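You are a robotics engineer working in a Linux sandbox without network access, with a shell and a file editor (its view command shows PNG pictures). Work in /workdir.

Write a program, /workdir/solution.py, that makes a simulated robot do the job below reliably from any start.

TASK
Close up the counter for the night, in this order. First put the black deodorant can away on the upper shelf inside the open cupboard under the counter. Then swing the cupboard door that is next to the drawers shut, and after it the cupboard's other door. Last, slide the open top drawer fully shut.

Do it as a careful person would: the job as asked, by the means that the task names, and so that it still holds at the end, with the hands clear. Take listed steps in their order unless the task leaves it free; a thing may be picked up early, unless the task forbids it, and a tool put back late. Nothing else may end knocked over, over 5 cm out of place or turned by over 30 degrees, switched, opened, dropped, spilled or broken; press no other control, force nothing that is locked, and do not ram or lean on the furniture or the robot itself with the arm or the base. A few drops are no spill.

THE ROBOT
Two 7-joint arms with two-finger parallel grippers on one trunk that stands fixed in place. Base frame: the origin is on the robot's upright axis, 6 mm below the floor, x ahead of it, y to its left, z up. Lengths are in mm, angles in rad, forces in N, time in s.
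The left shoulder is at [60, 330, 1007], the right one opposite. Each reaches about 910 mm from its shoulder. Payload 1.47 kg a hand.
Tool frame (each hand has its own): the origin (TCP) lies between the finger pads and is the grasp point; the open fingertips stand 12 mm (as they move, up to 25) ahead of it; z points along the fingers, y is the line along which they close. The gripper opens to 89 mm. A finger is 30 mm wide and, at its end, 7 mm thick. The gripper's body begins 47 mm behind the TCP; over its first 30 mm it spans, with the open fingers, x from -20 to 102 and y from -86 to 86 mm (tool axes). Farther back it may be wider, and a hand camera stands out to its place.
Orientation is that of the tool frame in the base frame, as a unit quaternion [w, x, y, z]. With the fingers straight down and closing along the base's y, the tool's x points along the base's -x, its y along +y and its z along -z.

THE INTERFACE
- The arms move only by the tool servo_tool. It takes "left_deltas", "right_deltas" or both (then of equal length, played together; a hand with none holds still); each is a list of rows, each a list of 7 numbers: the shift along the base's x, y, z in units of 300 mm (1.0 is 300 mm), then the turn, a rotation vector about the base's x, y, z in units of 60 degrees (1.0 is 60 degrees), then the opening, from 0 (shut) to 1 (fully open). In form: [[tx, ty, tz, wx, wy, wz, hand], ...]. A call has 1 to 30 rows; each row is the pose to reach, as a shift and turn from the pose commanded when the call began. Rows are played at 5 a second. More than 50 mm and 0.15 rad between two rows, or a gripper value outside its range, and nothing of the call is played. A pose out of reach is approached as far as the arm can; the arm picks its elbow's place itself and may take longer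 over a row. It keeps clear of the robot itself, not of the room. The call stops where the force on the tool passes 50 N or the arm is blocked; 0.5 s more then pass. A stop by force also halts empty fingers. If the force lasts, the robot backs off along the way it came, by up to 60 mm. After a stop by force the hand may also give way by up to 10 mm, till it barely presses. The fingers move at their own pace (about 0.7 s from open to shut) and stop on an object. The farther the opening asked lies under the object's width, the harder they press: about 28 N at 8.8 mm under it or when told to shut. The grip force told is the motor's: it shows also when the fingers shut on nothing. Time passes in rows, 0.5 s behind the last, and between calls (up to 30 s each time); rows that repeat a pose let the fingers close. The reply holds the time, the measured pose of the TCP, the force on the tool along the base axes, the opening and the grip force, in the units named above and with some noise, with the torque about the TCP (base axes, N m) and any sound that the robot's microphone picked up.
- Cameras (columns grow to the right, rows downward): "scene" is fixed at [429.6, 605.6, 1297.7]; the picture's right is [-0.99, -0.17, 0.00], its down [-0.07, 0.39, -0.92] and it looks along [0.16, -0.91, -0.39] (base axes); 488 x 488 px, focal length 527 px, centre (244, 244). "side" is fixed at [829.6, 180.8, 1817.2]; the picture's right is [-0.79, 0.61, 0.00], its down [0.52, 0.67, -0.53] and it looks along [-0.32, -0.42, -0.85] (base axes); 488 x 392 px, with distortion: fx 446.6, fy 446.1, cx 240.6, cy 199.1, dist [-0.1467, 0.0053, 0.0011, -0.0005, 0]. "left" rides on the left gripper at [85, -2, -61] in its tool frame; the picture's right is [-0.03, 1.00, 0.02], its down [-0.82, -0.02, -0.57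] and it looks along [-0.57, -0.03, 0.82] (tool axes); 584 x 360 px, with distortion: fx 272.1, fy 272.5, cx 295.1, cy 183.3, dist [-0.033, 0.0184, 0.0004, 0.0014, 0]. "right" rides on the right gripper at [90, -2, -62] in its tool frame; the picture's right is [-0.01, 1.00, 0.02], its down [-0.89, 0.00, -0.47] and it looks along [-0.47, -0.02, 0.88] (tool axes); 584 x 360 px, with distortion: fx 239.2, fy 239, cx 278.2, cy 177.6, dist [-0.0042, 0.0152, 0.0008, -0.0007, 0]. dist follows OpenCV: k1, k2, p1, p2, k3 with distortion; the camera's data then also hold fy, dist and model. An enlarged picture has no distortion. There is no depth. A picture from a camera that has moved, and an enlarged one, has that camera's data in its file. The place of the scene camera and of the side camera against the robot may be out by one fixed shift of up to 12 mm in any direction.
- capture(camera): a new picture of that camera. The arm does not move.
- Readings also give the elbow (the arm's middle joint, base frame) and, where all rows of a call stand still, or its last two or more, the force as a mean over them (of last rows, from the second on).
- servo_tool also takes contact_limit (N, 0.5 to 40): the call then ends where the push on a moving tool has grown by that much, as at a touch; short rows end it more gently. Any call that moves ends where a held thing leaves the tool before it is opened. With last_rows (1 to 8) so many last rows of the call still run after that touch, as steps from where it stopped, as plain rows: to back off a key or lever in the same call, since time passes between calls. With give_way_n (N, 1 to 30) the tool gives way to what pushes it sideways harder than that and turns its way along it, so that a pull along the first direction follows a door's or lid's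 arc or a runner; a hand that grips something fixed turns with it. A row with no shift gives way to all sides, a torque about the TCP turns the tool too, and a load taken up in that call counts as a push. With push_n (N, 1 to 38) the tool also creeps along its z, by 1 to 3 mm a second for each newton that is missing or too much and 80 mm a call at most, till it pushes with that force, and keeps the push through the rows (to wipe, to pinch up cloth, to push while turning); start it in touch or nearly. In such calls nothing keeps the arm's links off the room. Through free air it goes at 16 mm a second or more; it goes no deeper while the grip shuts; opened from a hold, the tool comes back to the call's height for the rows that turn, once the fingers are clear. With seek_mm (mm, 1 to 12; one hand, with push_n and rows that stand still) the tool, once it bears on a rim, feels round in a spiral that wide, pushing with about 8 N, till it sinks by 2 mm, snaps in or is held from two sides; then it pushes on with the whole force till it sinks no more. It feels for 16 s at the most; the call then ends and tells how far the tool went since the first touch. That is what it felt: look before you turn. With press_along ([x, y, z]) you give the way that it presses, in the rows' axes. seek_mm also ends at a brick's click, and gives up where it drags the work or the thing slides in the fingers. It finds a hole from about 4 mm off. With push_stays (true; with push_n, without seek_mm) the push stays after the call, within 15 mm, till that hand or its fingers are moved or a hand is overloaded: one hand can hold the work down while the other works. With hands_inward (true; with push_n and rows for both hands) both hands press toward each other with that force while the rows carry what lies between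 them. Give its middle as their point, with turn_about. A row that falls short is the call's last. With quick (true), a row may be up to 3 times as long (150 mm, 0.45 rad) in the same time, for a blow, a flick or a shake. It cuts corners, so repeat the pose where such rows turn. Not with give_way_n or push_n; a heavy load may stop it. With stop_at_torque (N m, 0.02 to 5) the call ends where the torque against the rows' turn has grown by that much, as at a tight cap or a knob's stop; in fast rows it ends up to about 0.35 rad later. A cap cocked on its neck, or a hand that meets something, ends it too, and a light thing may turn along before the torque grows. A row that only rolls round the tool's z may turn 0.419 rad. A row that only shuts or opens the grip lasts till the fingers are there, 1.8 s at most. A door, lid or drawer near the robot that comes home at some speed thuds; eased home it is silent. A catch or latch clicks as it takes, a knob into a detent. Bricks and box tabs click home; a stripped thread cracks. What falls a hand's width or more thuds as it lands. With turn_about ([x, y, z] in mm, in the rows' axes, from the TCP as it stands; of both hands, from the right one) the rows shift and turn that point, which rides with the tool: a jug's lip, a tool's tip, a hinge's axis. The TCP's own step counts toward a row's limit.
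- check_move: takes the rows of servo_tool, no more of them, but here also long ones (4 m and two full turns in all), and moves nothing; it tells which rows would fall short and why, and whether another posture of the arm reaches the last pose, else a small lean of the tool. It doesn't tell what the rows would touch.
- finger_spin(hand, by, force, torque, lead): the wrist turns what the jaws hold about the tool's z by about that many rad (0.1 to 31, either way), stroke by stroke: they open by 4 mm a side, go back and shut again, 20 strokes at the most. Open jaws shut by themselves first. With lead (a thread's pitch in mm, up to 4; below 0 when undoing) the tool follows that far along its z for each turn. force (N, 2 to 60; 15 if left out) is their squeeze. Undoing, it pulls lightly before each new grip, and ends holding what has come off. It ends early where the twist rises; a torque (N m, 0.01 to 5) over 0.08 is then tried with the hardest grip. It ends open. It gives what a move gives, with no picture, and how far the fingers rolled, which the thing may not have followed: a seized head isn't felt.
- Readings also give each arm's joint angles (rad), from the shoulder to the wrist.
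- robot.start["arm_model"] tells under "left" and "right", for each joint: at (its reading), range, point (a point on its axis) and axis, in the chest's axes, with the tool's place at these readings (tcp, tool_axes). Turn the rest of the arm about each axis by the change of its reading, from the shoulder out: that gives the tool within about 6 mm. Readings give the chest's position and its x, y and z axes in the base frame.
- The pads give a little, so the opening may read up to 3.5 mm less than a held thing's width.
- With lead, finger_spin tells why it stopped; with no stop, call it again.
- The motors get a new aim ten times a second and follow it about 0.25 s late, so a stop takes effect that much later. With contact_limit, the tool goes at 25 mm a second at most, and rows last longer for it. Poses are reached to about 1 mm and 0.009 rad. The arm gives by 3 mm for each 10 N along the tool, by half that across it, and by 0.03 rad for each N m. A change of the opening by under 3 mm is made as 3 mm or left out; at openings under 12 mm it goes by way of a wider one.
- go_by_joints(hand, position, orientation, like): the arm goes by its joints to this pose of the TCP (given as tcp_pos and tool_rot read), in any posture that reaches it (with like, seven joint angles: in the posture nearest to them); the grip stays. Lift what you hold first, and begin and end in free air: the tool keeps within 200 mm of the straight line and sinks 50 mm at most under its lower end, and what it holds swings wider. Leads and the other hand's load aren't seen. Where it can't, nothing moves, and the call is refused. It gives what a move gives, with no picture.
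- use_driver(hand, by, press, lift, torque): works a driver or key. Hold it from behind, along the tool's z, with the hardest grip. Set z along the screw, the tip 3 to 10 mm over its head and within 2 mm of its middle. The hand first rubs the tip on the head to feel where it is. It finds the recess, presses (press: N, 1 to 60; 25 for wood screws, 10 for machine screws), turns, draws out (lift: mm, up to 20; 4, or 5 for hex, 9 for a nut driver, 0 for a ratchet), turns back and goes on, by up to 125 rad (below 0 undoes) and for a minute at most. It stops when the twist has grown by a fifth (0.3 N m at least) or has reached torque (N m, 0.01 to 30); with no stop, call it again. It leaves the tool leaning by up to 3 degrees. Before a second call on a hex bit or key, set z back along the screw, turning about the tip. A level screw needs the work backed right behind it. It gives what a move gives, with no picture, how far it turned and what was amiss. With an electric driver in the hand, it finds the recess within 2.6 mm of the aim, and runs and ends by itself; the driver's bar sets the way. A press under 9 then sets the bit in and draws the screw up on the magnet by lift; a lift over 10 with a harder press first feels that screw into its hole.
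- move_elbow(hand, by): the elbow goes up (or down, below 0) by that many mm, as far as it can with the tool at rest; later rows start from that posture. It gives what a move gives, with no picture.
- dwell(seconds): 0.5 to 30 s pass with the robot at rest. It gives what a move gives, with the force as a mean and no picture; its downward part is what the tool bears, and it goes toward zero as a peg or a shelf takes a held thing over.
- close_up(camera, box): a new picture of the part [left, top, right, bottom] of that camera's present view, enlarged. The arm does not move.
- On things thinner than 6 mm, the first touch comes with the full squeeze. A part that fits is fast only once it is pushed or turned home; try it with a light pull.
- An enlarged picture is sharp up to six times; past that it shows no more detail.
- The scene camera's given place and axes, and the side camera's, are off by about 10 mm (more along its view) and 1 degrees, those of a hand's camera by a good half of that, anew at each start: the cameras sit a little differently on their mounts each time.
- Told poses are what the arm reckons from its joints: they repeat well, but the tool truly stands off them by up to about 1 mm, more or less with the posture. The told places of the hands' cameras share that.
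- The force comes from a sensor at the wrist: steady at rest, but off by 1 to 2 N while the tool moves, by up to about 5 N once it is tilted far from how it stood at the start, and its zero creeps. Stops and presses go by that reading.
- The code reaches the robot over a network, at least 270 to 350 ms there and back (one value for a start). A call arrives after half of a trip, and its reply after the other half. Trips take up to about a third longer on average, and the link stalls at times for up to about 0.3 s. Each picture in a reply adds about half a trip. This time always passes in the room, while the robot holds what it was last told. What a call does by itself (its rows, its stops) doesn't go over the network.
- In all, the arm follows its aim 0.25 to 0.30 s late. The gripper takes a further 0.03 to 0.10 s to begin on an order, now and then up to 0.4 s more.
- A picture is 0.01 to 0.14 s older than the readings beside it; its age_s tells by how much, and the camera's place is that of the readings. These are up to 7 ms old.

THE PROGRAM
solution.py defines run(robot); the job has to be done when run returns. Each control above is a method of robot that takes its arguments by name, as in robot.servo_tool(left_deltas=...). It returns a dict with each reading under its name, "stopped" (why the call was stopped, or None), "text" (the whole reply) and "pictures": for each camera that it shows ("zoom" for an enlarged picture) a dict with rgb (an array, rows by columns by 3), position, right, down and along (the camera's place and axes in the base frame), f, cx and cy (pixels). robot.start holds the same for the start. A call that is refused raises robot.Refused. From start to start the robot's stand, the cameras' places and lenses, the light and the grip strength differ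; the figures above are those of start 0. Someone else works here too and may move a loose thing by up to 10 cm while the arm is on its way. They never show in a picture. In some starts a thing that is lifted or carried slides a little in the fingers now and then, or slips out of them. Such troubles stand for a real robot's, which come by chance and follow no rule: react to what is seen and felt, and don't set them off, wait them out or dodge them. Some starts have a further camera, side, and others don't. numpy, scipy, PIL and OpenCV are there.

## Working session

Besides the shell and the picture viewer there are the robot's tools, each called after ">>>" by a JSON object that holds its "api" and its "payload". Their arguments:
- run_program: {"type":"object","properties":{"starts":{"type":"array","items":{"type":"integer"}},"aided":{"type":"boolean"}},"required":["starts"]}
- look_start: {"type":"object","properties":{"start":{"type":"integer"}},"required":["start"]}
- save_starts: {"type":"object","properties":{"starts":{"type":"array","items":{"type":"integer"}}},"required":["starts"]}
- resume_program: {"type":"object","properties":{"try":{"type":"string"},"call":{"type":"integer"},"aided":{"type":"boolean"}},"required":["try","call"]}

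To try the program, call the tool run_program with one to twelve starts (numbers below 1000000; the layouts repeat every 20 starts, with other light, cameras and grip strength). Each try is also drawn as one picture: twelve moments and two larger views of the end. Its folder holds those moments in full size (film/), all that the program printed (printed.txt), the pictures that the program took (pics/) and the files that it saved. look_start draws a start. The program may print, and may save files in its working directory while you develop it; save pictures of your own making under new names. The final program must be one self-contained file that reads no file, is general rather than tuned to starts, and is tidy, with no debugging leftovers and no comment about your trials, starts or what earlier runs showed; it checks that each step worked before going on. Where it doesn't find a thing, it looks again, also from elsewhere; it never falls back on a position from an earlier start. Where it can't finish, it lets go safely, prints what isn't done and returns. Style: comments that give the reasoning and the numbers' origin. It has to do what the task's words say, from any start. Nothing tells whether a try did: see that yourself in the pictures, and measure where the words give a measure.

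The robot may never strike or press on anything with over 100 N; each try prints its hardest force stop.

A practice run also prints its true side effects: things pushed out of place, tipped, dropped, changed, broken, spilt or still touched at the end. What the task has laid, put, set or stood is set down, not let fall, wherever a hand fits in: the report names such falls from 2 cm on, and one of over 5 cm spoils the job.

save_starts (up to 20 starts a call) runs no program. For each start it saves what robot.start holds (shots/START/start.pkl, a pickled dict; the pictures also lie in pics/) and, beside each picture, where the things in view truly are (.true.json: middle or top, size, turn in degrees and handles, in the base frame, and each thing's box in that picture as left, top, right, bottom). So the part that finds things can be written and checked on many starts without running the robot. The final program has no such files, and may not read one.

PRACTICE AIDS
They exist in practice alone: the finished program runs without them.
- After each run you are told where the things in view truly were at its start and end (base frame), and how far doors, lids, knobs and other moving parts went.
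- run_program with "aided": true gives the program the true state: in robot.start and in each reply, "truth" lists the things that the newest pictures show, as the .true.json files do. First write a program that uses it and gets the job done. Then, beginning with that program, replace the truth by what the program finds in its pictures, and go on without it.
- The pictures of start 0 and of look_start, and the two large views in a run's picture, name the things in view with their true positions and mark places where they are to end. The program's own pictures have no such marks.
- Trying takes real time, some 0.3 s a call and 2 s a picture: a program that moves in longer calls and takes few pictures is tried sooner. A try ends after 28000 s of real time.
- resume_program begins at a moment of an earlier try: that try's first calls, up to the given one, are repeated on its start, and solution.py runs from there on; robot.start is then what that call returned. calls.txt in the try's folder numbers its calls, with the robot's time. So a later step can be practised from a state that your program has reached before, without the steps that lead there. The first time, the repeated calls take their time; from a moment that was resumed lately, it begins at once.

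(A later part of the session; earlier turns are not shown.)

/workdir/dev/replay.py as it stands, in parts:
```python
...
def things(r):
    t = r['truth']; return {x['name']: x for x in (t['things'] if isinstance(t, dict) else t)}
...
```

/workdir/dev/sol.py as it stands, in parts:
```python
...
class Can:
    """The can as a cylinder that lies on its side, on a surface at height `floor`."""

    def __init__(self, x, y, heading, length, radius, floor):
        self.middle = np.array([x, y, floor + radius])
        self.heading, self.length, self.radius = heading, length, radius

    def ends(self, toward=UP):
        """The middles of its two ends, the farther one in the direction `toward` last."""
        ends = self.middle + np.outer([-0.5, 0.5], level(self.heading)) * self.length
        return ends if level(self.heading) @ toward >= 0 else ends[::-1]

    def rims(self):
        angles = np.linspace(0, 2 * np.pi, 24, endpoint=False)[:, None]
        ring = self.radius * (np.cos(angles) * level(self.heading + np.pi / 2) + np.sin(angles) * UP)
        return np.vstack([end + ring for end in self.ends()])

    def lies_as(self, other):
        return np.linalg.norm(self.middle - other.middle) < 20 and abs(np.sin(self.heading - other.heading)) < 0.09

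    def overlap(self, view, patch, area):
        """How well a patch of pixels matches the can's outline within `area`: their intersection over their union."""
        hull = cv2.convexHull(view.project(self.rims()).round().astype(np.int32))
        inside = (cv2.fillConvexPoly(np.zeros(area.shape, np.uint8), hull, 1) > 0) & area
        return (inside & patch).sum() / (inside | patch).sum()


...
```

```bash
cd /workdir/dev; cp -r src src_dbg; cat > src/10_head.py <<'E'
"""Closes up the counter: the can onto the upper shelf, both cupboard doors shut, the top drawer shut.

The right arm does all the work and looks with its own camera, since the fixed cameras show little of the cupboard.
  1. The left arm goes out of the way. The right hand finds where the counter stands and how far its doors and its
     drawer are open, by fitting a model of the furniture to their edges, and looks for a free place on the shelf.
  2. It takes the lying can, feeling for the worktop's height as it does, and lays it on the shelf by touch.
  3. It pushes each door and then the drawer with shut fingers, presses it home, and checks it by feel and by sight.
The servo doesn't keep the arm off the room, so each path near the furniture is first tried on a model of the arm.

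Lengths are in mm, speeds in mm/s, forces in N, and angles in rad unless they are called degrees.
A pose is a pair: the TCP's place, and a matrix whose columns are the tool's axes, both in the base frame.
"""
import itertools

import cv2
import numpy as np
from scipy import ndimage
from scipy.optimize import least_squares
from scipy.spatial.transform import Rotation

UP = np.array([0.0, 0.0, 1.0])

# The furniture's measured build, in its own frame: u into the cupboard from the shut fronts' faces, v to the left
# from the gap between the doors, z up from the worktop's top. It is a 600 mm cupboard with a 400 mm drawer unit on
# its left, of 18 mm boards, under a 30 mm worktop. Only the build is fixed here; where it stands is always looked for.
WORKTOP = ((-29, -301, -30), (577, 700, 0))     # lowest and highest corner; it overhangs the fronts
SHELF = ((35, -277, -398), (559, 277, -380))    # the upper shelf
HINGE_V, DOOR_WIDTH, DOOR_FOOT = 297.5, 296.0, -745.0
DRAWER_V, DRAWER_FOOT = (302.0, 698.0), -175.0
FRONT_TOP, FRONT_THICK = -33.0, 18.0            # doors and drawer front alike
LEFT, RIGHT = 1, -1                             # a door's side, as the sign of v; the left one is next to the drawers
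DOOR_NAMES = {LEFT: "left door", RIGHT: "right door"}
USUAL_HEIGHT = 906.0    # a standard 900 mm counter over a base origin 6 mm below the floor; only seeds the search

# The can's nominal size with its cap; the real one differs by some percent, so its size is fitted as well.
CAN_LENGTH, CAN_RADIUS = 123.0, 23.3

# From the gripper's data: the shut fingertips' lead over the TCP, half a finger's width, its thickness, the stroke.
TIP_AHEAD, FINGER_HALF, FINGER_THICK, FULL_OPENING = 25.0, 15.0, 7.0, 89.0


class Unfinished(Exception):
    """A step cannot be done; the message says why."""


# ----------------------------------------------------------------------------------------------------------------------
# Geometry
# ----------------------------------------------------------------------------------------------------------------------

def turn(rotvec):
    """The matrix of a rotation vector."""
    return Rotation.from_rotvec(rotvec).as_matrix()


def turn_between(start, end):
    """The rotation vector, about the base's axes, that takes one set of axes to another."""
    return Rotation.from_matrix(end @ start.T).as_rotvec()


def level(heading):
    """The level unit vector of a heading (the angle from the base's x axis)."""
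    return np.array([np.cos(heading), np.sin(heading), 0.0])


def heading_of(vector):
    return np.arctan2(vector[1], vector[0])


def grid(*ranges):
    """All points whose coordinates come from the given lists, coordinates last."""
    return np.stack(np.meshgrid(*ranges, indexing="ij"), axis=-1).astype(float)


def aim(heading, tilt):
    """Tool axes with the fingers swung by `tilt` degrees from straight down toward a heading, camera on top."""
    sin, cos = np.sin(np.radians(tilt)), np.cos(np.radians(tilt))
    x, z = cos * level(heading) + sin * UP, sin * level(heading) - cos * UP
    return np.column_stack([x, np.cross(z, x), z])


def drawn_back(pose, back, up=0.0):
    """A pose moved back along its fingers, and up."""
    return pose[0] - back * pose[1][:, 2] + up * UP, pose[1]


def in_steps(poses, step_mm, step_rad):
    """The poses after the first, with poses put between them so that no step is longer than given."""
    steps = []
    for (p0, r0), (p1, r1) in zip(poses, poses[1:]):
        swing = turn_between(r0, r1)
        count = int(np.ceil(max(np.linalg.norm(p1 - p0) / step_mm, np.linalg.norm(swing) / step_rad, 1e-6)))
        steps += [(p0 + (p1 - p0) * s, turn(swing * s) @ r0) for s in np.arange(1, count + 1) / count]
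    return steps


class Frame:
    """A frame whose axes are the rows of `axes`."""

    def __init__(self, origin, axes):
        self.origin, self.axes = np.array(origin, float), np.array(axes, float)

    def to_base(self, points):
        return self.origin + np.asarray(points, float) @ self.axes

    def from_base(self, points):
        return (points - self.origin) @ self.axes.T


class Box(Frame):
    """A box from corner `low` to corner `high` of its own frame."""

    def __init__(self, origin, axes, low, high):
        super().__init__(origin, axes)
        self.low, self.high = np.array(low, float), np.array(high, float)

    def distance(self, points):
        """How far points lie outside the box; below 0 inside it."""
        local = self.from_base(points)
        outside = np.maximum(self.low - local, local - self.high)
        return np.linalg.norm(np.maximum(outside, 0), axis=-1) + np.minimum(outside.max(axis=-1), 0)

    def hides(self, eye, points):
        """Whether the box, less a skin of 0.5 mm so that it spares its own edges, is in the line of sight."""
        start = self.from_base(eye)
        way = self.from_base(points) - start + 1e-9
        a, b = (self.low + 0.5 - start) / way, (self.high - 0.5 - start) / way
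        enters, leaves = np.minimum(a, b).max(axis=-1), np.maximum(a, b).min(axis=-1)
        return (enters < leaves) & (enters < 1) & (leaves > 0)


class Counter(Frame):
    """Where the counter stands, and how far its doors (rad, by side) and its top drawer (mm) are open."""

    def __init__(self, origin, yaw, doors=None, drawer=0.0):
        super().__init__(origin, [level(yaw), level(yaw + np.pi / 2), UP])
        self.yaw, self.doors, self.drawer = yaw, doors or {LEFT: 0.0, RIGHT: 0.0}, drawer

    def box(self, low, high):
        return Box(self.origin, self.axes, low, high)

    def door(self, side, angle=None):
        """A door's leaf; its axes run from the hinge to the free edge, out of its face, and up."""
        angle = self.doors[side] if angle is None else angle
        sin, cos = np.sin(angle), np.cos(angle)
        axes = np.array([[-sin, -side * cos, 0], [-cos, side * sin, 0], UP]) @ self.axes
        hinge = self.to_base([0, side * HINGE_V, 0])
        return Box(hinge, axes, (0, -FRONT_THICK, DOOR_FOOT), (DOOR_WIDTH, 0, FRONT_TOP))

    def drawer_front(self, out=None):
        """The drawer's front; like a door's, its axes run along it, out of its face, and up."""
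        out = self.drawer if out is None else out
        axes = np.array([[0, 1, 0], [-1, 0, 0], UP]) @ self.axes
        corner = self.to_base([-out, DRAWER_V[0], 0])
        return Box(corner, axes, (0, -FRONT_THICK, DRAWER_FOOT), (DRAWER_V[1] - DRAWER_V[0], 0, FRONT_TOP))

    def parts(self):
        """Every part that the arm could meet, by name. The carcass begins 20 mm in; the handles stand 45 mm proud."""
        parts = {
            "worktop": self.box(*WORKTOP),
            "top rail": self.box((20, -300, -50), (120, 300, -30)),
            "shelf": self.box(*SHELF),
            "end wall": self.box((20, -300, -750), (580, -280, -30)),
            "drawer unit": self.box((20, 280, -750), (580, 700, -30)),
            "lower drawers": self.box((-45, DRAWER_V[0], -750), (20, DRAWER_V[1], DRAWER_FOOT)),
            "drawer": self.box((-self.drawer, DRAWER_V[0], DRAWER_FOOT), (20, DRAWER_V[1], FRONT_TOP)),
            "drawer handle": self.box((-self.drawer - 45, 385, -110), (-self.drawer, 615, -96)),
        }
        for side, name in DOOR_NAMES.items():
            leaf = parts[name] = self.door(side)
            parts[f"{name} handle"] = Box(leaf.origin, leaf.axes, (254, 0, -243), (267, 45, -62))
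        return parts
E
cat > src/20_arm.py <<'E'


# ----------------------------------------------------------------------------------------------------------------------
# A model of the arm
# ----------------------------------------------------------------------------------------------------------------------

# Balls that cover the arm's housings, sized from pictures of the arm: the joint (from 0) whose link carries the ball,
# its centre from the shoulder with all joints at zero, and its radius.
ARM_BALLS = (
    (1, (0, 85, 0), 50), (1, (0, 85, 65), 48), (1, (0, 88, 125), 48), (1, (0, 0, 125), 50),
    (2, (0, 0, 200), 46), (2, (25, 15, 245), 46), (2, (52, 35, 293), 50),
    (3, (52, -65, 293), 50), (3, (15, -68, 335), 45), (3, (-25, -68, 375), 45), (3, (-25, 0, 375), 47),
    (3, (-25, 0, 420), 44), (4, (-25, 0, 460), 43), (4, (-25, 0, 495), 43), (4, (-25, -40, 540), 37),
    (4, (-25, -60, 590), 37), (4, (-25, -55, 635), 43), (5, (-25, 25, 635), 45), (5, (-101, 0, 635), 47),
    (5, (-101, 0, 690), 43))
# The same in the tool frame, for the flange, the gripper's body and the camera. The fingers are meant to touch things.
HAND_BALLS = (
    ((0, 0, -145), 43), ((0, 20, -105), 40), ((0, -20, -105), 40), ((0, 30, -68), 24), ((0, -30, -68), 24),
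    ((0, 58, -58), 20), ((0, -58, -58), 20), ((-38, 0, -92), 22), ((62, 0, -92), 12), ((98, 0, -70), 24))
# The robot's own trunk, likewise from pictures, and the round column that each shoulder sits on.
TRUNK = (Box((0, 0, 0), np.eye(3), (-120, -480, 690), (170, 480, 740)),     # plate
         Box((0, 0, 0), np.eye(3), (-90, -28, 740), (-34, 28, 1450)),       # mast
         Box((0, 0, 0), np.eye(3), (-100, -100, 1430), (30, 100, 1580)))    # head
COLUMN_HEIGHT, COLUMN_RADIUS = 267.0, 52.0


class ArmModel:
    """Foretells the joint angles along a path, and how near the links then come to things."""

    def __init__(self, start, hand):
        model = start["arm_model"][hand]
        chest, chest_axes = np.array(start["chest position"]), np.array(start["chest axes"])
        self.at, self.range = np.array(model["at"]), np.array(model["range"])
        # A forearm that rolls past 120 degrees is flipping the wrist over, which swings its housing about.
        self.range[4] = -2.1, 2.1
        self.points = chest + np.array(model["point"]) @ chest_axes
        self.axes = np.array(model["axis"]) @ chest_axes
        self.axes /= np.linalg.norm(self.axes, axis=1, keepdims=True)
        self.cross = np.array([np.cross(np.eye(3), axis) for axis in self.axes])
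        self.tcp = chest + np.array(model["tcp"]) @ chest_axes
        self.tool = (np.array(model["tool_axes"]) @ chest_axes).T
        self.shoulder = self.points[0]
        turns, shifts = self.links(np.zeros(7))
        balls = [(link, turns[link].T @ (self.shoulder + at - shifts[link]), size) for link, at, size in ARM_BALLS]
        balls += [(6, self.tcp + self.tool @ at, size) for at, size in HAND_BALLS]
        self.ball_link, self.ball_at, self.ball_size = (np.array(column) for column in zip(*balls))

    def links(self, joints):
        """Each link's turn and shift from the posture that the robot's arm_model describes (Rodrigues' formula)."""
        change = (joints - self.at)[:, None, None]
        turns = np.eye(3) + np.sin(change) * self.cross + (1 - np.cos(change)) * (self.cross @ self.cross)
        shifts = self.points - np.einsum("nij,nj->ni", turns, self.points)
        for i in range(1, 7):
            shifts[i] = shifts[i - 1] + turns[i - 1] @ shifts[i]
            turns[i] = turns[i - 1] @ turns[i]
        return turns, shifts

    def solve(self, joints, pose):
        """The joint angles of a nearby pose, by the least joint motion as the servo goes; None if out of reach."""
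        for _ in range(25):
            turns, shifts = self.links(joints)
            tcp = turns[6] @ self.tcp + shifts[6]
            rest = pose[1] @ (turns[6] @ self.tool).T
            # 300 mm, about a link's length, weigh as much as one rad; so the pose counts as met within 0.3 mm.
            error = np.concatenate([(pose[0] - tcp) / 300, 0.5 * (rest - rest.T)[[2, 0, 1], [1, 2, 0]]])
            if error @ error < 1e-6:
                return joints
            axes = np.einsum("nij,nj->ni", turns, self.axes)
            levers = tcp - np.einsum("nij,nj->ni", turns, self.points) - shifts
            jacobian = np.hstack([np.cross(axes, levers) / 300, axes]).T
            joints = joints + jacobian.T @ np.linalg.solve(jacobian @ jacobian.T + 1e-3 * np.eye(6), error)
        return None

    def trace(self, joints, poses):
        """The joint angles every 25 mm along a path from poses[0]; None if a joint comes within 0.1 rad of its end."""
        trace = []
        for pose in in_steps(poses, 25, 0.1):
            joints = self.solve(joints, pose)
            if joints is None or np.any(joints < self.range[:, 0] + 0.1) or np.any(joints > self.range[:, 1] - 0.1):
                return None
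            trace.append(joints)
        return np.array(trace)

    def least_gap(self, trace, boxes, loose):
        """How near the arm comes, anywhere along a trace, to the boxes, to loose things or to the robot itself."""
        centres = np.array([np.einsum("nij,nj->ni", turns[self.ball_link], self.ball_at) + shifts[self.ball_link]
                            for turns, shifts in map(self.links, trace)])
        gaps = [(box.distance(centres) - self.ball_size).min() for box in (*boxes, *TRUNK)]
        # A folded arm brings the forearm and the hand near its own shoulder and column.
        outer, inner = self.ball_link >= 4, self.ball_link <= 1
        apart = np.linalg.norm(centres[:, outer, None] - centres[:, None, inner], axis=-1)
        gaps.append((apart - self.ball_size[outer, None] - self.ball_size[inner]).min())
        column = Box(self.shoulder, np.eye(3), (0, 0, -COLUMN_HEIGHT), (0, 0, 0))
        gaps.append((column.distance(centres[:, outer]) - self.ball_size[outer] - COLUMN_RADIUS).min())
        # A loose thing's box also takes in the worktop that the thing hides, and so is too large. Grazing it
        # therefore ranks a path under all that have 9 mm to spare, but only a deep cut rules the path out.
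        for box in loose:
            gap = (box.distance(centres) - self.ball_size).min()
            gaps.append(max(gap, 9 + gap / 10))
        return min(gaps)
E
cat > src/25_view.py <<'E'


# ----------------------------------------------------------------------------------------------------------------------
# A hand and its camera
# ----------------------------------------------------------------------------------------------------------------------

def at_pixels(image, pixels):
    """An image's values at (column, row) pairs, between pixels too."""
    return ndimage.map_coordinates(image, [pixels[..., 1], pixels[..., 0]], order=1, mode="nearest")


def mean_of_seen(samples):
    """The mean over several views' samples, leaving out NaN; NaN where no view has a value."""
    count = np.isfinite(samples).sum(axis=0)
    return np.where(count > 0, np.nansum(samples, axis=0) / np.maximum(count, 1), np.nan)


class View:
    """A hand camera's picture, and where in it the points of the base frame lie."""

    def __init__(self, hand, picture):
        self.hand = hand
        self.tcp, self.tool = hand.pose
        self.mount_place = self.tool.T @ (picture["position"] - self.tcp)
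        self.mount_axes = self.tool.T @ np.column_stack([picture[key] for key in ("right", "down", "along")])
        self.focal = np.array([picture["f"], picture.get("fy", picture["f"])], float)
        self.centre = np.array([picture["cx"], picture["cy"]], float) - 0.5     # an index names a pixel's middle
        self.dist = np.array(picture.get("dist", np.zeros(5)), float)
        # As logarithms, the differences within a picture depend neither on its brightness nor on its colour cast.
        # The slight blur and the 8 grey levels that are added keep the grain of dark parts from blowing up.
        rgb = cv2.GaussianBlur(np.asarray(picture["rgb"], np.float32), (0, 0), 0.7) + 8
        self.light = np.log(rgb.mean(axis=2))
        self.warmth = np.log(rgb[..., 0] / rgb[..., 2])
        self.green = np.log(rgb[..., 1]) - self.light
        # The gripper is as black as the can, so it is masked out: by boxes in the tool frame that widen from the
        # fingertips to the body, about 5 mm larger than they are to allow for the camera's mounting error.
        half = hand.width / 2
        self.gripper = [Box(self.tcp, self.tool.T * [[1], [side], [1]], (-20, half - 6, -90), (20, wide, ahead))
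                        for side in (1, -1)
                        for wide, ahead in ((half + 15, 28), (half + 26, -3), (half + 45, -25), (92, -45))]

    def camera(self, mount_error=None):
        """The camera's place and axes, given the shift and turn by which it sits off its told place."""
        error = self.hand.mount_error if mount_error is None else mount_error
        return self.tcp + self.tool @ (self.mount_place + error[:3]), self.tool @ turn(error[3:]) @ self.mount_axes

    def project(self, points, mount_error=None):
        """Columns and rows of points, by OpenCV's lens model; what is behind the camera lands far outside."""
        eye, axes = self.camera(mount_error)
        local = (points - eye) @ axes
        x, y = np.moveaxis(np.clip(local[..., :2] / np.maximum(local[..., 2:], 1e-3), -9, 9), -1, 0)
        k1, k2, p1, p2, k3 = self.dist
        r2 = np.minimum(x * x + y * y, 2.6)     # beyond the picture's corners the polynomial would fold back into it
        gain = 1 + r2 * (k1 + r2 * (k2 + r2 * k3))
        bent = [x * gain + 2 * p1 * x * y + p2 * (r2 + 2 * x * x), y * gain + p1 * (r2 + 2 * y * y) + 2 * p2 * x * y]
        return np.stack(bent, axis=-1) * self.focal + self.centre

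    def points_at(self, height):
        """For each pixel, the point at that height which it shows; far away if its ray doesn't go down."""
        rows, columns = self.light.shape
        bent = (grid(range(rows), range(columns))[..., ::-1] - self.centre) / self.focal
        straight = cv2.undistortPoints(bent.reshape(-1, 1, 2), np.eye(3), self.dist).reshape(rows, columns, 2)
        eye, axes = self.camera()
        rays = straight @ axes.T[:2] + axes[:, 2]
        return eye + rays * (height - eye[2]) / np.minimum(rays[..., 2:], -1e-3)

    def shows(self, points, boxes=()):
        """Whether points are in the picture, with neither the gripper nor one of the boxes before them."""
        pixels, eye = self.project(points), self.camera()[0]
        shown = np.all((pixels > 2) & (pixels < np.array(self.light.shape[::-1]) - 3), axis=-1)
        for box in (*self.gripper, *boxes):
            shown &= ~box.hides(eye, points)
        return shown

    def sample(self, image, points, boxes=()):
        """An image's values where the points show; NaN where they don't."""
        return np.where(self.shows(points, boxes), at_pixels(image, self.project(points)), np.nan)
E
cat > src/30_hand.py <<'E'


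class Hand:
    """One arm: its latest readings, its camera, and moves along paths, which are lists of poses."""

    def __init__(self, robot, name):
        self.robot, self.name = robot, name
        self.readings = robot.start
        self.model = ArmModel(robot.start, name)
        self.opening = self.width           # what the fingers are told with every move
        self.mount_error = np.zeros(6)      # the camera's shift and turn on its bracket; fit_counter finds it
        self.first_view = View(self, robot.start["pictures"][name])

    def read(self, what):
        return np.array(self.readings[f"{self.name}_{what}"], float)

    @property
    def pose(self):
        return self.read("tcp_pos"), Rotation.from_quat(np.roll(self.read("tool_rot"), -1)).as_matrix()

    @property
    def width(self):
        return float(self.read("gripper_width"))

    @property
    def joints(self):
        return self.read("joint angles")

    def rows(self, poses):
        """The servo's rows for poses: shifts in units of 300 mm and turns in units of 60 degrees, from here."""
        place, axes = self.pose
        grip = float(np.clip(self.opening / FULL_OPENING, 0, 1))
        return [[*((p - place) / 300).tolist(), *(turn_between(axes, r) / (np.pi / 3)).tolist(), grip]
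                for p, r in poses]

    def play(self, poses, **options):
        """Plays one row for each pose, 30 to a call at most. Gives why the move was stopped, or None."""
        for first in range(0, len(poses), 30):
            rows = {f"{self.name}_deltas": self.rows(poses[first:first + 30])}
            self.readings = self.robot.servo_tool(**rows, **options)
            if self.readings["stopped"]:
                return self.readings["stopped"]
        return None

    def follow(self, path, speed=150.0, **options):
        """Goes along a path at that speed. Gives why the move was stopped, or None."""
        # Five rows are played a second, and one may turn by 0.15 rad. A turn about the TCP swings the wrist, 240 mm
        # behind it, which is to keep to the speed as well. The last row is repeated to let the lagging arm settle.
        steps = in_steps([self.pose, *path], speed / 5, min(0.14, speed / 5 / 240))
        return self.play(steps + steps[-1:], **options)

    def move(self, path, speed=150.0):
        """Goes along a path on which nothing may be met."""
        stopped = self.follow(path, speed)
        if stopped:
            raise Unfinished(f"the {self.name} arm was stopped ({stopped})")

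    def back_along(self, path):
        """Goes back to a path's first pose from wherever on it the hand is."""
        steps = [path[0], *in_steps(path, 25, 0.1)]
        nearest = np.argmin([np.linalg.norm(place - self.pose[0]) for place, _ in steps])
        self.move(steps[max(nearest - 1, 0)::-1])

    def set_opening(self, width):
        """Moves only the fingers; three rows and the pause after a call outlast their 0.7 s stroke."""
        self.opening = width
        self.play([self.pose] * 3)

    def raise_elbow(self):
        """Puts the elbow as high as it goes, which keeps the forearm over the worktop and the doors."""
        self.readings = self.robot.move_elbow(hand=self.name, by=200)

    def look(self):
        return View(self, self.robot.capture(camera=self.name)["pictures"][self.name])

    def pose_to_see(self, eye, target, roll):
        """The pose that puts the camera at `eye`, aimed at `target` and rolled about its line of sight."""
        sight = target - eye
        camera = aim(heading_of(sight), np.degrees(np.arctan2(np.hypot(*sight[:2]), -sight[2])))
        axes = camera @ turn([0, 0, roll + np.pi / 2]) @ self.first_view.mount_axes.T
        return eye - axes @ self.first_view.mount_place, axes

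    def room(self, path, boxes, loose):
        """How much room the arm would have at the tightest place of a path; below 0 if it cannot go that way."""
        trace = self.model.trace(self.joints, [self.pose, *path])
        if trace is None:
            return -np.inf
        # A step of the trace turns a joint by about 0.1 rad. Where one whirls at over twice that, the arm is near a
        # singular posture and may not do as foretold, so its room counts for less.
        jump = np.abs(np.diff(trace, axis=0, prepend=[self.joints])).max()
        return self.model.least_gap(trace, boxes, loose) * 0.22 / max(jump, 0.22)

    def best_path(self, paths, boxes=(), loose=(), enough=30.0):
        """The first of the paths that leaves enough room, else the roomiest; None if the arm clears none of them."""
        best, most = None, 0.0
        for path in paths:
            room = self.room(path, boxes, loose)
            if room > most:
                best, most = path, room
            if most >= enough:
                break
        return best
E
cat > src/40_counter.py <<'E'


# ----------------------------------------------------------------------------------------------------------------------
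# Finding the counter, its doors and its drawer
# ----------------------------------------------------------------------------------------------------------------------

# Wood's ratio of red to blue is at least about 15 % over that of the grey floor and fronts; more earns nothing extra.
WOOD_STEP = 0.15
# A front's top scores 0.5 for each of its two edges that shows all along. ONE_EDGE is met by most of one edge, which
# does for a front that is known to be open; BOTH_EDGES is more than a single line, such as a tile joint, can earn.
ONE_EDGE, BOTH_EDGES = 0.38, 0.65


def search_worktop(views, shoulder):
    """The counter's rough stand: where the worktop's front edge and right end best part wood from grey.

    For each way that the counter could face the robot, the views are laid flat at worktop height on a map of all
    that lies within reach, and the step in warmth is summed along both edges from every cell as the corner.
    """
    cell = 10
    us, vs = np.arange(200, 1500, cell), np.arange(-900, 1300, cell)
    (front, end, _), (back, far_end, _) = WORKTOP
    best, found = -np.inf, None
    for yaw in np.radians(np.arange(-70, 50, 2.5)):     # half a step moves the ends of the 1 m edge by one cell
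        frame = Counter((*shoulder[:2], USUAL_HEIGHT), yaw)
        points = frame.to_base(grid(us, vs, [0])[:, :, 0])
        warmth = mean_of_seen([view.sample(view.warmth, points) for view in views])
        runs = []
        for axis, length in ((0, far_end - end), (1, back - front)):
            step = np.nan_to_num(np.roll(warmth, -2, axis) - np.roll(warmth, 2, axis)).clip(-WOOD_STEP, WOOD_STEP)
            step = ndimage.uniform_filter1d(step / WOOD_STEP, 3, axis)
            count = length // cell
            runs.append(length * ndimage.uniform_filter1d(step, count, 1 - axis, mode="constant", origin=-(count // 2)))
        # The product asks for both edges, which the long side of a desk doesn't have. Only corners that leave the
        # cupboard within the arm's reach count, and 400 mm of the end edge are enough, as its back is seldom in view.
        score = (runs[0].clip(0) * runs[1].clip(0, 400))[np.ix_(us < 800, vs < 200)]
        i, j = np.unravel_index(np.argmax(score), score.shape)
        if score[i, j] > best:
            best, found = score[i, j], Counter(frame.to_base([us[i] - front, vs[j] - end, 0]), yaw)
    return found


def search_front(views, counter, front_at, guesses, span, least):
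    """The guess at which a door's or drawer's front best shows its top, or None if that scores under `least`.

    The top is a narrow white strip that catches the ceiling light, so it is brighter than what lies to either side.
    `front_at` gives the front's box for a guess, and `span` is the stretch along the front that is looked at.
    """
    across = np.array([-18, -5, 5, 18]) - FRONT_THICK / 2       # beside the 18 mm strip, on it twice, and beside it
    places = grid(np.linspace(*span, 24), across, [FRONT_TOP])[:, :, 0]
    points = np.array([front_at(guess).to_base(places) for guess in guesses])
    light = np.array([view.sample(view.light, points, [counter.box(*WORKTOP)]) for view in views])
    # Steps level off at about 8 %, well over the grain, so that a long faint edge beats a short strong one.
    steps = np.tanh((light[..., [1, 2]] - light[..., [0, 3]]) / 0.08)
    edges = np.nan_to_num(mean_of_seen(steps)).mean(axis=1)
    score = ndimage.gaussian_filter1d(edges.clip(0).mean(axis=1), 1)
    return guesses[np.argmax(score)] if score.max() > least else None


def search_door(views, counter, side, least):
    """A door's angle, or None if it doesn't show. Under 10 degrees, and near the hinge, the worktop hides its top."""
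    angles = np.radians(np.arange(10, 120, 0.5))
    return search_front(views, counter, lambda angle: counter.door(side, angle), angles, (130, 285), least)


def search_drawer(views, counter, least):
    """How far the drawer is out, or None if it doesn't show. Under 40 mm the worktop hides its front's top."""
    return search_front(views, counter, counter.drawer_front, np.arange(40, 450, 2.0), (30, 370), least)


def outline(counter, eye):
    """Points on the counter's sharpest edges, short of their corners; the edges' directions; which are the worktop's.

    Every edge runs counterclockwise, seen from above, round the wood or round a front's white top. Where the eye (in
    the counter's frame) sees a side of the worktop, the wood ends at that side's lower edge.
    """
    (front, end, under), (back, far_end, top) = WORKTOP
    front_z, end_z = (under if eye[0] < front else top), (under if eye[1] < end else top)
    edges = [(counter, (front, far_end - 30, front_z), (front, end + 10, front_z), 40),
             (counter, (front + 10, end, end_z), (back - 20, end, end_z), 25),
             (counter, (back, end + 20, top), (back, far_end - 30, top), 15)]
    for box in (counter.door(LEFT), counter.door(RIGHT), counter.drawer_front()):
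        sides = (-FRONT_THICK, 0) if np.linalg.det(box.axes) > 0 else (0, -FRONT_THICK)
        width = box.high[0]
        edges += [(box, (50, sides[0], FRONT_TOP), (width - 10, sides[0], FRONT_TOP), 12),
                  (box, (width - 10, sides[1], FRONT_TOP), (50, sides[1], FRONT_TOP), 12)]
    points, ways, wooden = [], [], []
    for frame, first, last, count in edges:
        first, last = frame.to_base([first, last])
        points.append(np.linspace(first, last, count))
        ways.append(np.tile((last - first) / np.linalg.norm(last - first), (count, 1)))
        wooden += [frame is counter] * count
    return np.vstack(points), np.vstack(ways), np.array(wooden)


def match_edges(view, counter, reach):
    """Seeks each outline point's edge within `reach` pixels: the steepest fall of warmth (wood) or of light (fronts).

    Gives which points are in view, which have an edge, and for these the edge's pixel and its outward normal.
    """
    points, ways, wooden = outline(counter, counter.from_base(view.camera()[0]))
    pixels = view.project(points)
    along = view.project(points + ways) - pixels
    along /= np.linalg.norm(along, axis=1, keepdims=True) + 1e-9
    outward = along[:, ::-1] * [-1, 1]
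    # A profile across the edge in quarter pixels, averaged over 6 pixels along it; its fall is taken over 2 pixels.
    offsets = np.arange(-reach - 1, reach + 1.01, 0.25)
    patch = (pixels[:, None, None] + outward[:, None, None] * offsets[:, None, None]
             + along[:, None, None] * np.arange(-3, 4, 1.5)[:, None])
    profile = np.where(wooden[:, None], at_pixels(view.warmth, patch).mean(2), at_pixels(view.light, patch).mean(2))
    fall = profile[:, :-8] - profile[:, 8:]
    shown = view.shows(points, [counter.box(*WORKTOP)])
    found = shown & (fall.max(axis=1) > 0.04)       # a fall of under 4 % may be grain
    places = pixels + outward * offsets[4:-4][fall.argmax(axis=1), None]
    return shown, found, places[found], outward[found]


def fit_counter(views, counter, height=None):
    """Fits the counter to the edges in all views, and with it the camera's mounting error, which it keeps in the hand.

    `height` is the worktop's, if it has been touched. Gives the counter and the share of edge points that agree.
    """
    hand = views[0].hand

    def unpack(x):
        return Counter(x[:3], x[3], {LEFT: x[4], RIGHT: x[5]}, x[6]), x[7:]

    def misses(x, eyes, matches):
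        guess, mount_error = unpack(x)
        return np.concatenate([
            ((view.project(outline(guess, eye)[0][found], mount_error) - places) * normals).sum(axis=1)
            for view, eye, (_, found, places, normals) in zip(views, eyes, matches)])

    def residuals(x, eyes, matches, weights):
        return np.concatenate([weights * misses(x, eyes, matches), (x - expected) / leeway])

    x = np.array([*counter.origin, counter.yaw, *counter.doors.values(), counter.drawer, *hand.mount_error])
    expected = np.concatenate([x[:7], np.zeros(6)])
    # The counter is as good as free; the camera's data say that it is off by about 5 mm and half a degree.
    leeway = np.array([100, 100, 100, 1, 1, 1, 100, 4, 4, 5, 0.008, 0.008, 0.008])
    if height is not None:
        expected[2], leeway[2] = height, 0.5
    for reach in (8, 5, 3, 2):      # from the rough search's error down to an edge's own blur
        eyes = [counter.from_base(view.camera()[0]) for view in views]
        matches = [match_edges(view, counter, reach) for view in views]
        for _ in range(2):
            # Stray matches are weighed down (Cauchy). Neighbours on an edge err together, so each counts only 0.4.
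            weights = 0.4 / np.sqrt(1 + (misses(x, eyes, matches) / (reach / 3)) ** 2)
            x = least_squares(residuals, x, method="lm", x_scale=leeway, ftol=1e-3, args=(eyes, matches, weights)).x
        counter, hand.mount_error = unpack(x)
    agreeing = np.sum(np.abs(misses(x, eyes, matches)) < 1.2)
    return counter, agreeing / max(1, sum(shown.sum() for shown, *_ in matches))
E
cat > src/50_things.py <<'E'


# ----------------------------------------------------------------------------------------------------------------------
# Finding the can and the other loose things
# ----------------------------------------------------------------------------------------------------------------------

class Can:
    """The can as a cylinder that lies on its side, on a surface at height `floor`."""

    def __init__(self, x, y, heading, length, radius, floor):
        self.middle = np.array([x, y, floor + radius])
        self.heading, self.length, self.radius = heading, length, radius

    def ends(self, toward=UP):
        """The middles of its two ends, the farther one in the direction `toward` last."""
        ends = self.middle + np.outer([-0.5, 0.5], level(self.heading)) * self.length
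        return ends if level(self.heading) @ toward >= 0 else ends[::-1]

    def rims(self):
        """Points round both ends; in any picture their convex hull is the can's outline."""
        angles = np.linspace(0, 2 * np.pi, 24, endpoint=False)[:, None]
        ring = self.radius * (np.cos(angles) * level(self.heading + np.pi / 2) + np.sin(angles) * UP)
        return np.vstack([end + ring for end in self.ends()])

    def lies_as(self, other):
        """Whether two sightings agree within the error of a far view: 20 mm and 5 degrees."""
        return np.linalg.norm(self.middle - other.middle) < 20 and abs(np.sin(self.heading - other.heading)) < 0.09

    def overlap(self, view, patch, area):
        """How well a patch of pixels matches the can's outline within `area`: their intersection over their union."""
        hull = cv2.convexHull(view.project(self.rims()).round().astype(np.int32))
        inside = (cv2.fillConvexPoly(np.zeros(area.shape, np.uint8), hull, 1) > 0) & area
        return (inside & patch).sum() / (inside | patch).sum()


def over(counter, surface, points, margin=0.0):
    """Whether points lie over a surface (WORKTOP or SHELF), that far inside its edges."""
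    (low, high), local = np.array(surface)[:, :2], counter.from_base(points)[..., :2]
    return np.all((local > low + margin) & (local < high - margin), axis=-1)


def patches_of(mask):
    """The convex hulls of a mask's patches, each as a mask. The can's print and highlights are closed over first."""
    mask = cv2.morphologyEx(mask.astype(np.uint8), cv2.MORPH_CLOSE, np.ones((5, 5), np.uint8))
    mask = cv2.morphologyEx(mask, cv2.MORPH_OPEN, np.ones((3, 3), np.uint8))
    contours = cv2.findContours(mask, cv2.RETR_EXTERNAL, cv2.CHAIN_APPROX_SIMPLE)[0]
    return [cv2.fillPoly(np.zeros_like(mask), [cv2.convexHull(contour)], 1) > 0
            for contour in contours if cv2.contourArea(contour) > 150]      # half the can's pixels from a metre off


def dark_patches(view, counter, surface):
    """Each pixel's point at half the can's height over a surface, the pixels that show it, and its dark patches."""
    points = view.points_at(counter.origin[2] + surface[1][2] + CAN_RADIUS)
    area = over(counter, surface, points) & view.shows(points, [counter.box(*WORKTOP)])
    if area.sum() < 2000:       # too little to tell the surface's own colour by
        return points, area, []
    light, warmth, green = (image - np.median(image[area]) for image in (view.light, view.warmth, view.green))
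    if surface is WORKTOP:
        # Black has little more than half the wood's light, and isn't green as a drink can is; the label is far bluer
        # than wood. The strict limit on warmth leaves out brown stains, the lax one takes in where wood is mirrored.
        masks = [((light < -0.55) & (warmth < limit) & (green < 0.12)) | (warmth < -0.5) for limit in (-0.08, 0.3)]
    else:
        # The shelf is grey and unevenly shaded, so a ladder of limits is offered, and the shape decides.
        masks = [light < limit for limit in (-0.3, -0.45, -0.6, -0.8, -1.0)]
    return points, area, [patch for mask in masks for patch in patches_of(mask & area)]


def outside_hull(pixels, corners):
    """How far each pixel lies outside the convex hull of the corners; below 0 inside it."""
    hull = corners[cv2.convexHull(corners.astype(np.float32), returnPoints=False).ravel()]
    sides = np.roll(hull, -1, axis=0) - hull
    normals = sides[:, ::-1] * [1, -1] / (np.linalg.norm(sides, axis=1, keepdims=True) + 1e-9)
    return (pixels @ normals.T - (hull * normals).sum(axis=1)).max(axis=1)


def fit_can(view, rim, points, floor):
    """Fits the can's outline to the pixels of a patch's rim, beginning at the middle and long way of its points.

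    Gives the can and how badly it fits: the mean miss in mm, plus 1 for a length that is off by a sixth or a radius
    that is off by a tenth.
    """
    middle = points.mean(axis=0)
    eye, axes = view.camera()
    mm_per_pixel = (middle - eye) @ axes[:, 2] / view.focal[0]

    def residuals(x):
        misses = outside_hull(rim, view.project(Can(*x, floor).rims())) * mm_per_pixel
        return np.concatenate([misses, [(x[3] - CAN_LENGTH) / 6, (x[4] - CAN_RADIUS) / 1.5]])   # sizes vary by 5 %

    long_way = heading_of(np.linalg.eigh(np.cov(points[:, :2].T))[1][:, 1])
    fit = least_squares(residuals, [*middle[:2], long_way, CAN_LENGTH, CAN_RADIUS], loss="soft_l1",
                        x_scale=[10, 10, 0.2, 10, 3], max_nfev=25)
    odd_size = max(6 * abs(fit.x[3] / CAN_LENGTH - 1), 10 * abs(fit.x[4] / CAN_RADIUS - 1))
    return Can(*fit.x, floor), np.abs(fit.fun[:-2]).mean() + odd_size


def find_can(view, counter, surface):
    """The can on a surface (WORKTOP or SHELF): the dark patch that best has its shape and size. None if none has."""
    points, area, patches = dark_patches(view, counter, surface)
    well_inside = ndimage.binary_erosion(area, iterations=3)    # where the area cuts a patch off, its rim says nothing
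    best, least = None, 4.0     # a pixel of a far view is 2.5 mm; on top of that the size may be a little off
    for patch in patches:
        rim = np.argwhere(patch & ~ndimage.binary_erosion(patch) & well_inside)[:, ::-1].astype(float)
        if len(rim) <= 40:      # too short a piece to hold an outline
            continue
        can, misfit = fit_can(view, rim, points[patch], counter.origin[2] + surface[1][2])
        # Any dark sliver fits one side of a can, so the can must also lie on the surface, be more than half in view,
        # and be filled by the patch.
        if (misfit < least and over(counter, surface, can.middle, 15)
                and view.shows(np.linspace(*can.ends(), 20)).mean() > 0.6 and can.overlap(view, patch, area) > 0.6):
            best, least = can, misfit
    return best


def still_there(view, counter, can):
    """Whether a dark patch on the worktop fills the can's outline; unlike a fit, this does with a part of the can.

    A can that is 8 mm aside, half the play of the open fingers, overlaps its outline by 0.7.
    """
    _, area, patches = dark_patches(view, counter, WORKTOP)
    return any(can.overlap(view, patch, area) > 0.7 for patch in patches)


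def standing_things(views, counter):
    """Boxes round what stands on the worktop: the places where an upright column shows no wood in any view."""
    cell = 10
    us, vs = np.arange(-20, 450, cell), np.arange(-290, 690, cell)      # as far back as the hand gets
    points = counter.to_base(grid(us, vs, np.arange(5, 110, 15)))       # as high as a drink can
    bare = []
    for view in views:
        light, warmth = view.sample(view.light, points), view.sample(view.warmth, points)
        if np.isfinite(warmth[..., 0]).mean() > 0.2:                    # enough worktop for the median to be wood
            wood = np.abs(warmth - np.nanmedian(warmth[..., 0])) < 0.08     # half of WOOD_STEP
            black = light < np.nanmedian(light[..., 0]) - 0.7               # the deodorant can is no obstacle
            bare.append(np.where(np.isfinite(warmth), wood | black, np.nan))
    taken = np.nan_to_num(mean_of_seen(bare), nan=1).mean(axis=-1) < 0.12
    patches = ndimage.find_objects(ndimage.label(ndimage.binary_opening(taken))[0])
    return [counter.box((us[u][0], vs[v][0], 0), (us[u][-1], vs[v][-1], 160)) for u, v in patches]  # a jug's height


def shelf_clutter(view, counter):
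    """The places (u, v) on the front half of the shelf that something stands on, or that are hidden.

    The bare shelf is plain and its shadows are soft, so a thing shows by its edges: a slope of light or colour of a
    few percent a pixel, and of four times what the picture's grain makes.
    """
    points = grid(np.arange(45, 300, 5), np.arange(-255, 256, 5), [SHELF[1][2]]).reshape(-1, 3)
    taken = np.zeros(len(points), bool)
    for image, least in ((view.light, 0.03), (view.green, 0.012), (view.warmth, 0.025)):
        slopes = ndimage.gaussian_gradient_magnitude(image, 1.5)
        slope = view.sample(slopes, counter.to_base(points), [counter.box(*WORKTOP)])
        taken |= ~(slope < max(least, 4 * np.nanmedian(slope)))
    return points[taken, :2]
E
```

```text
(no output)
```

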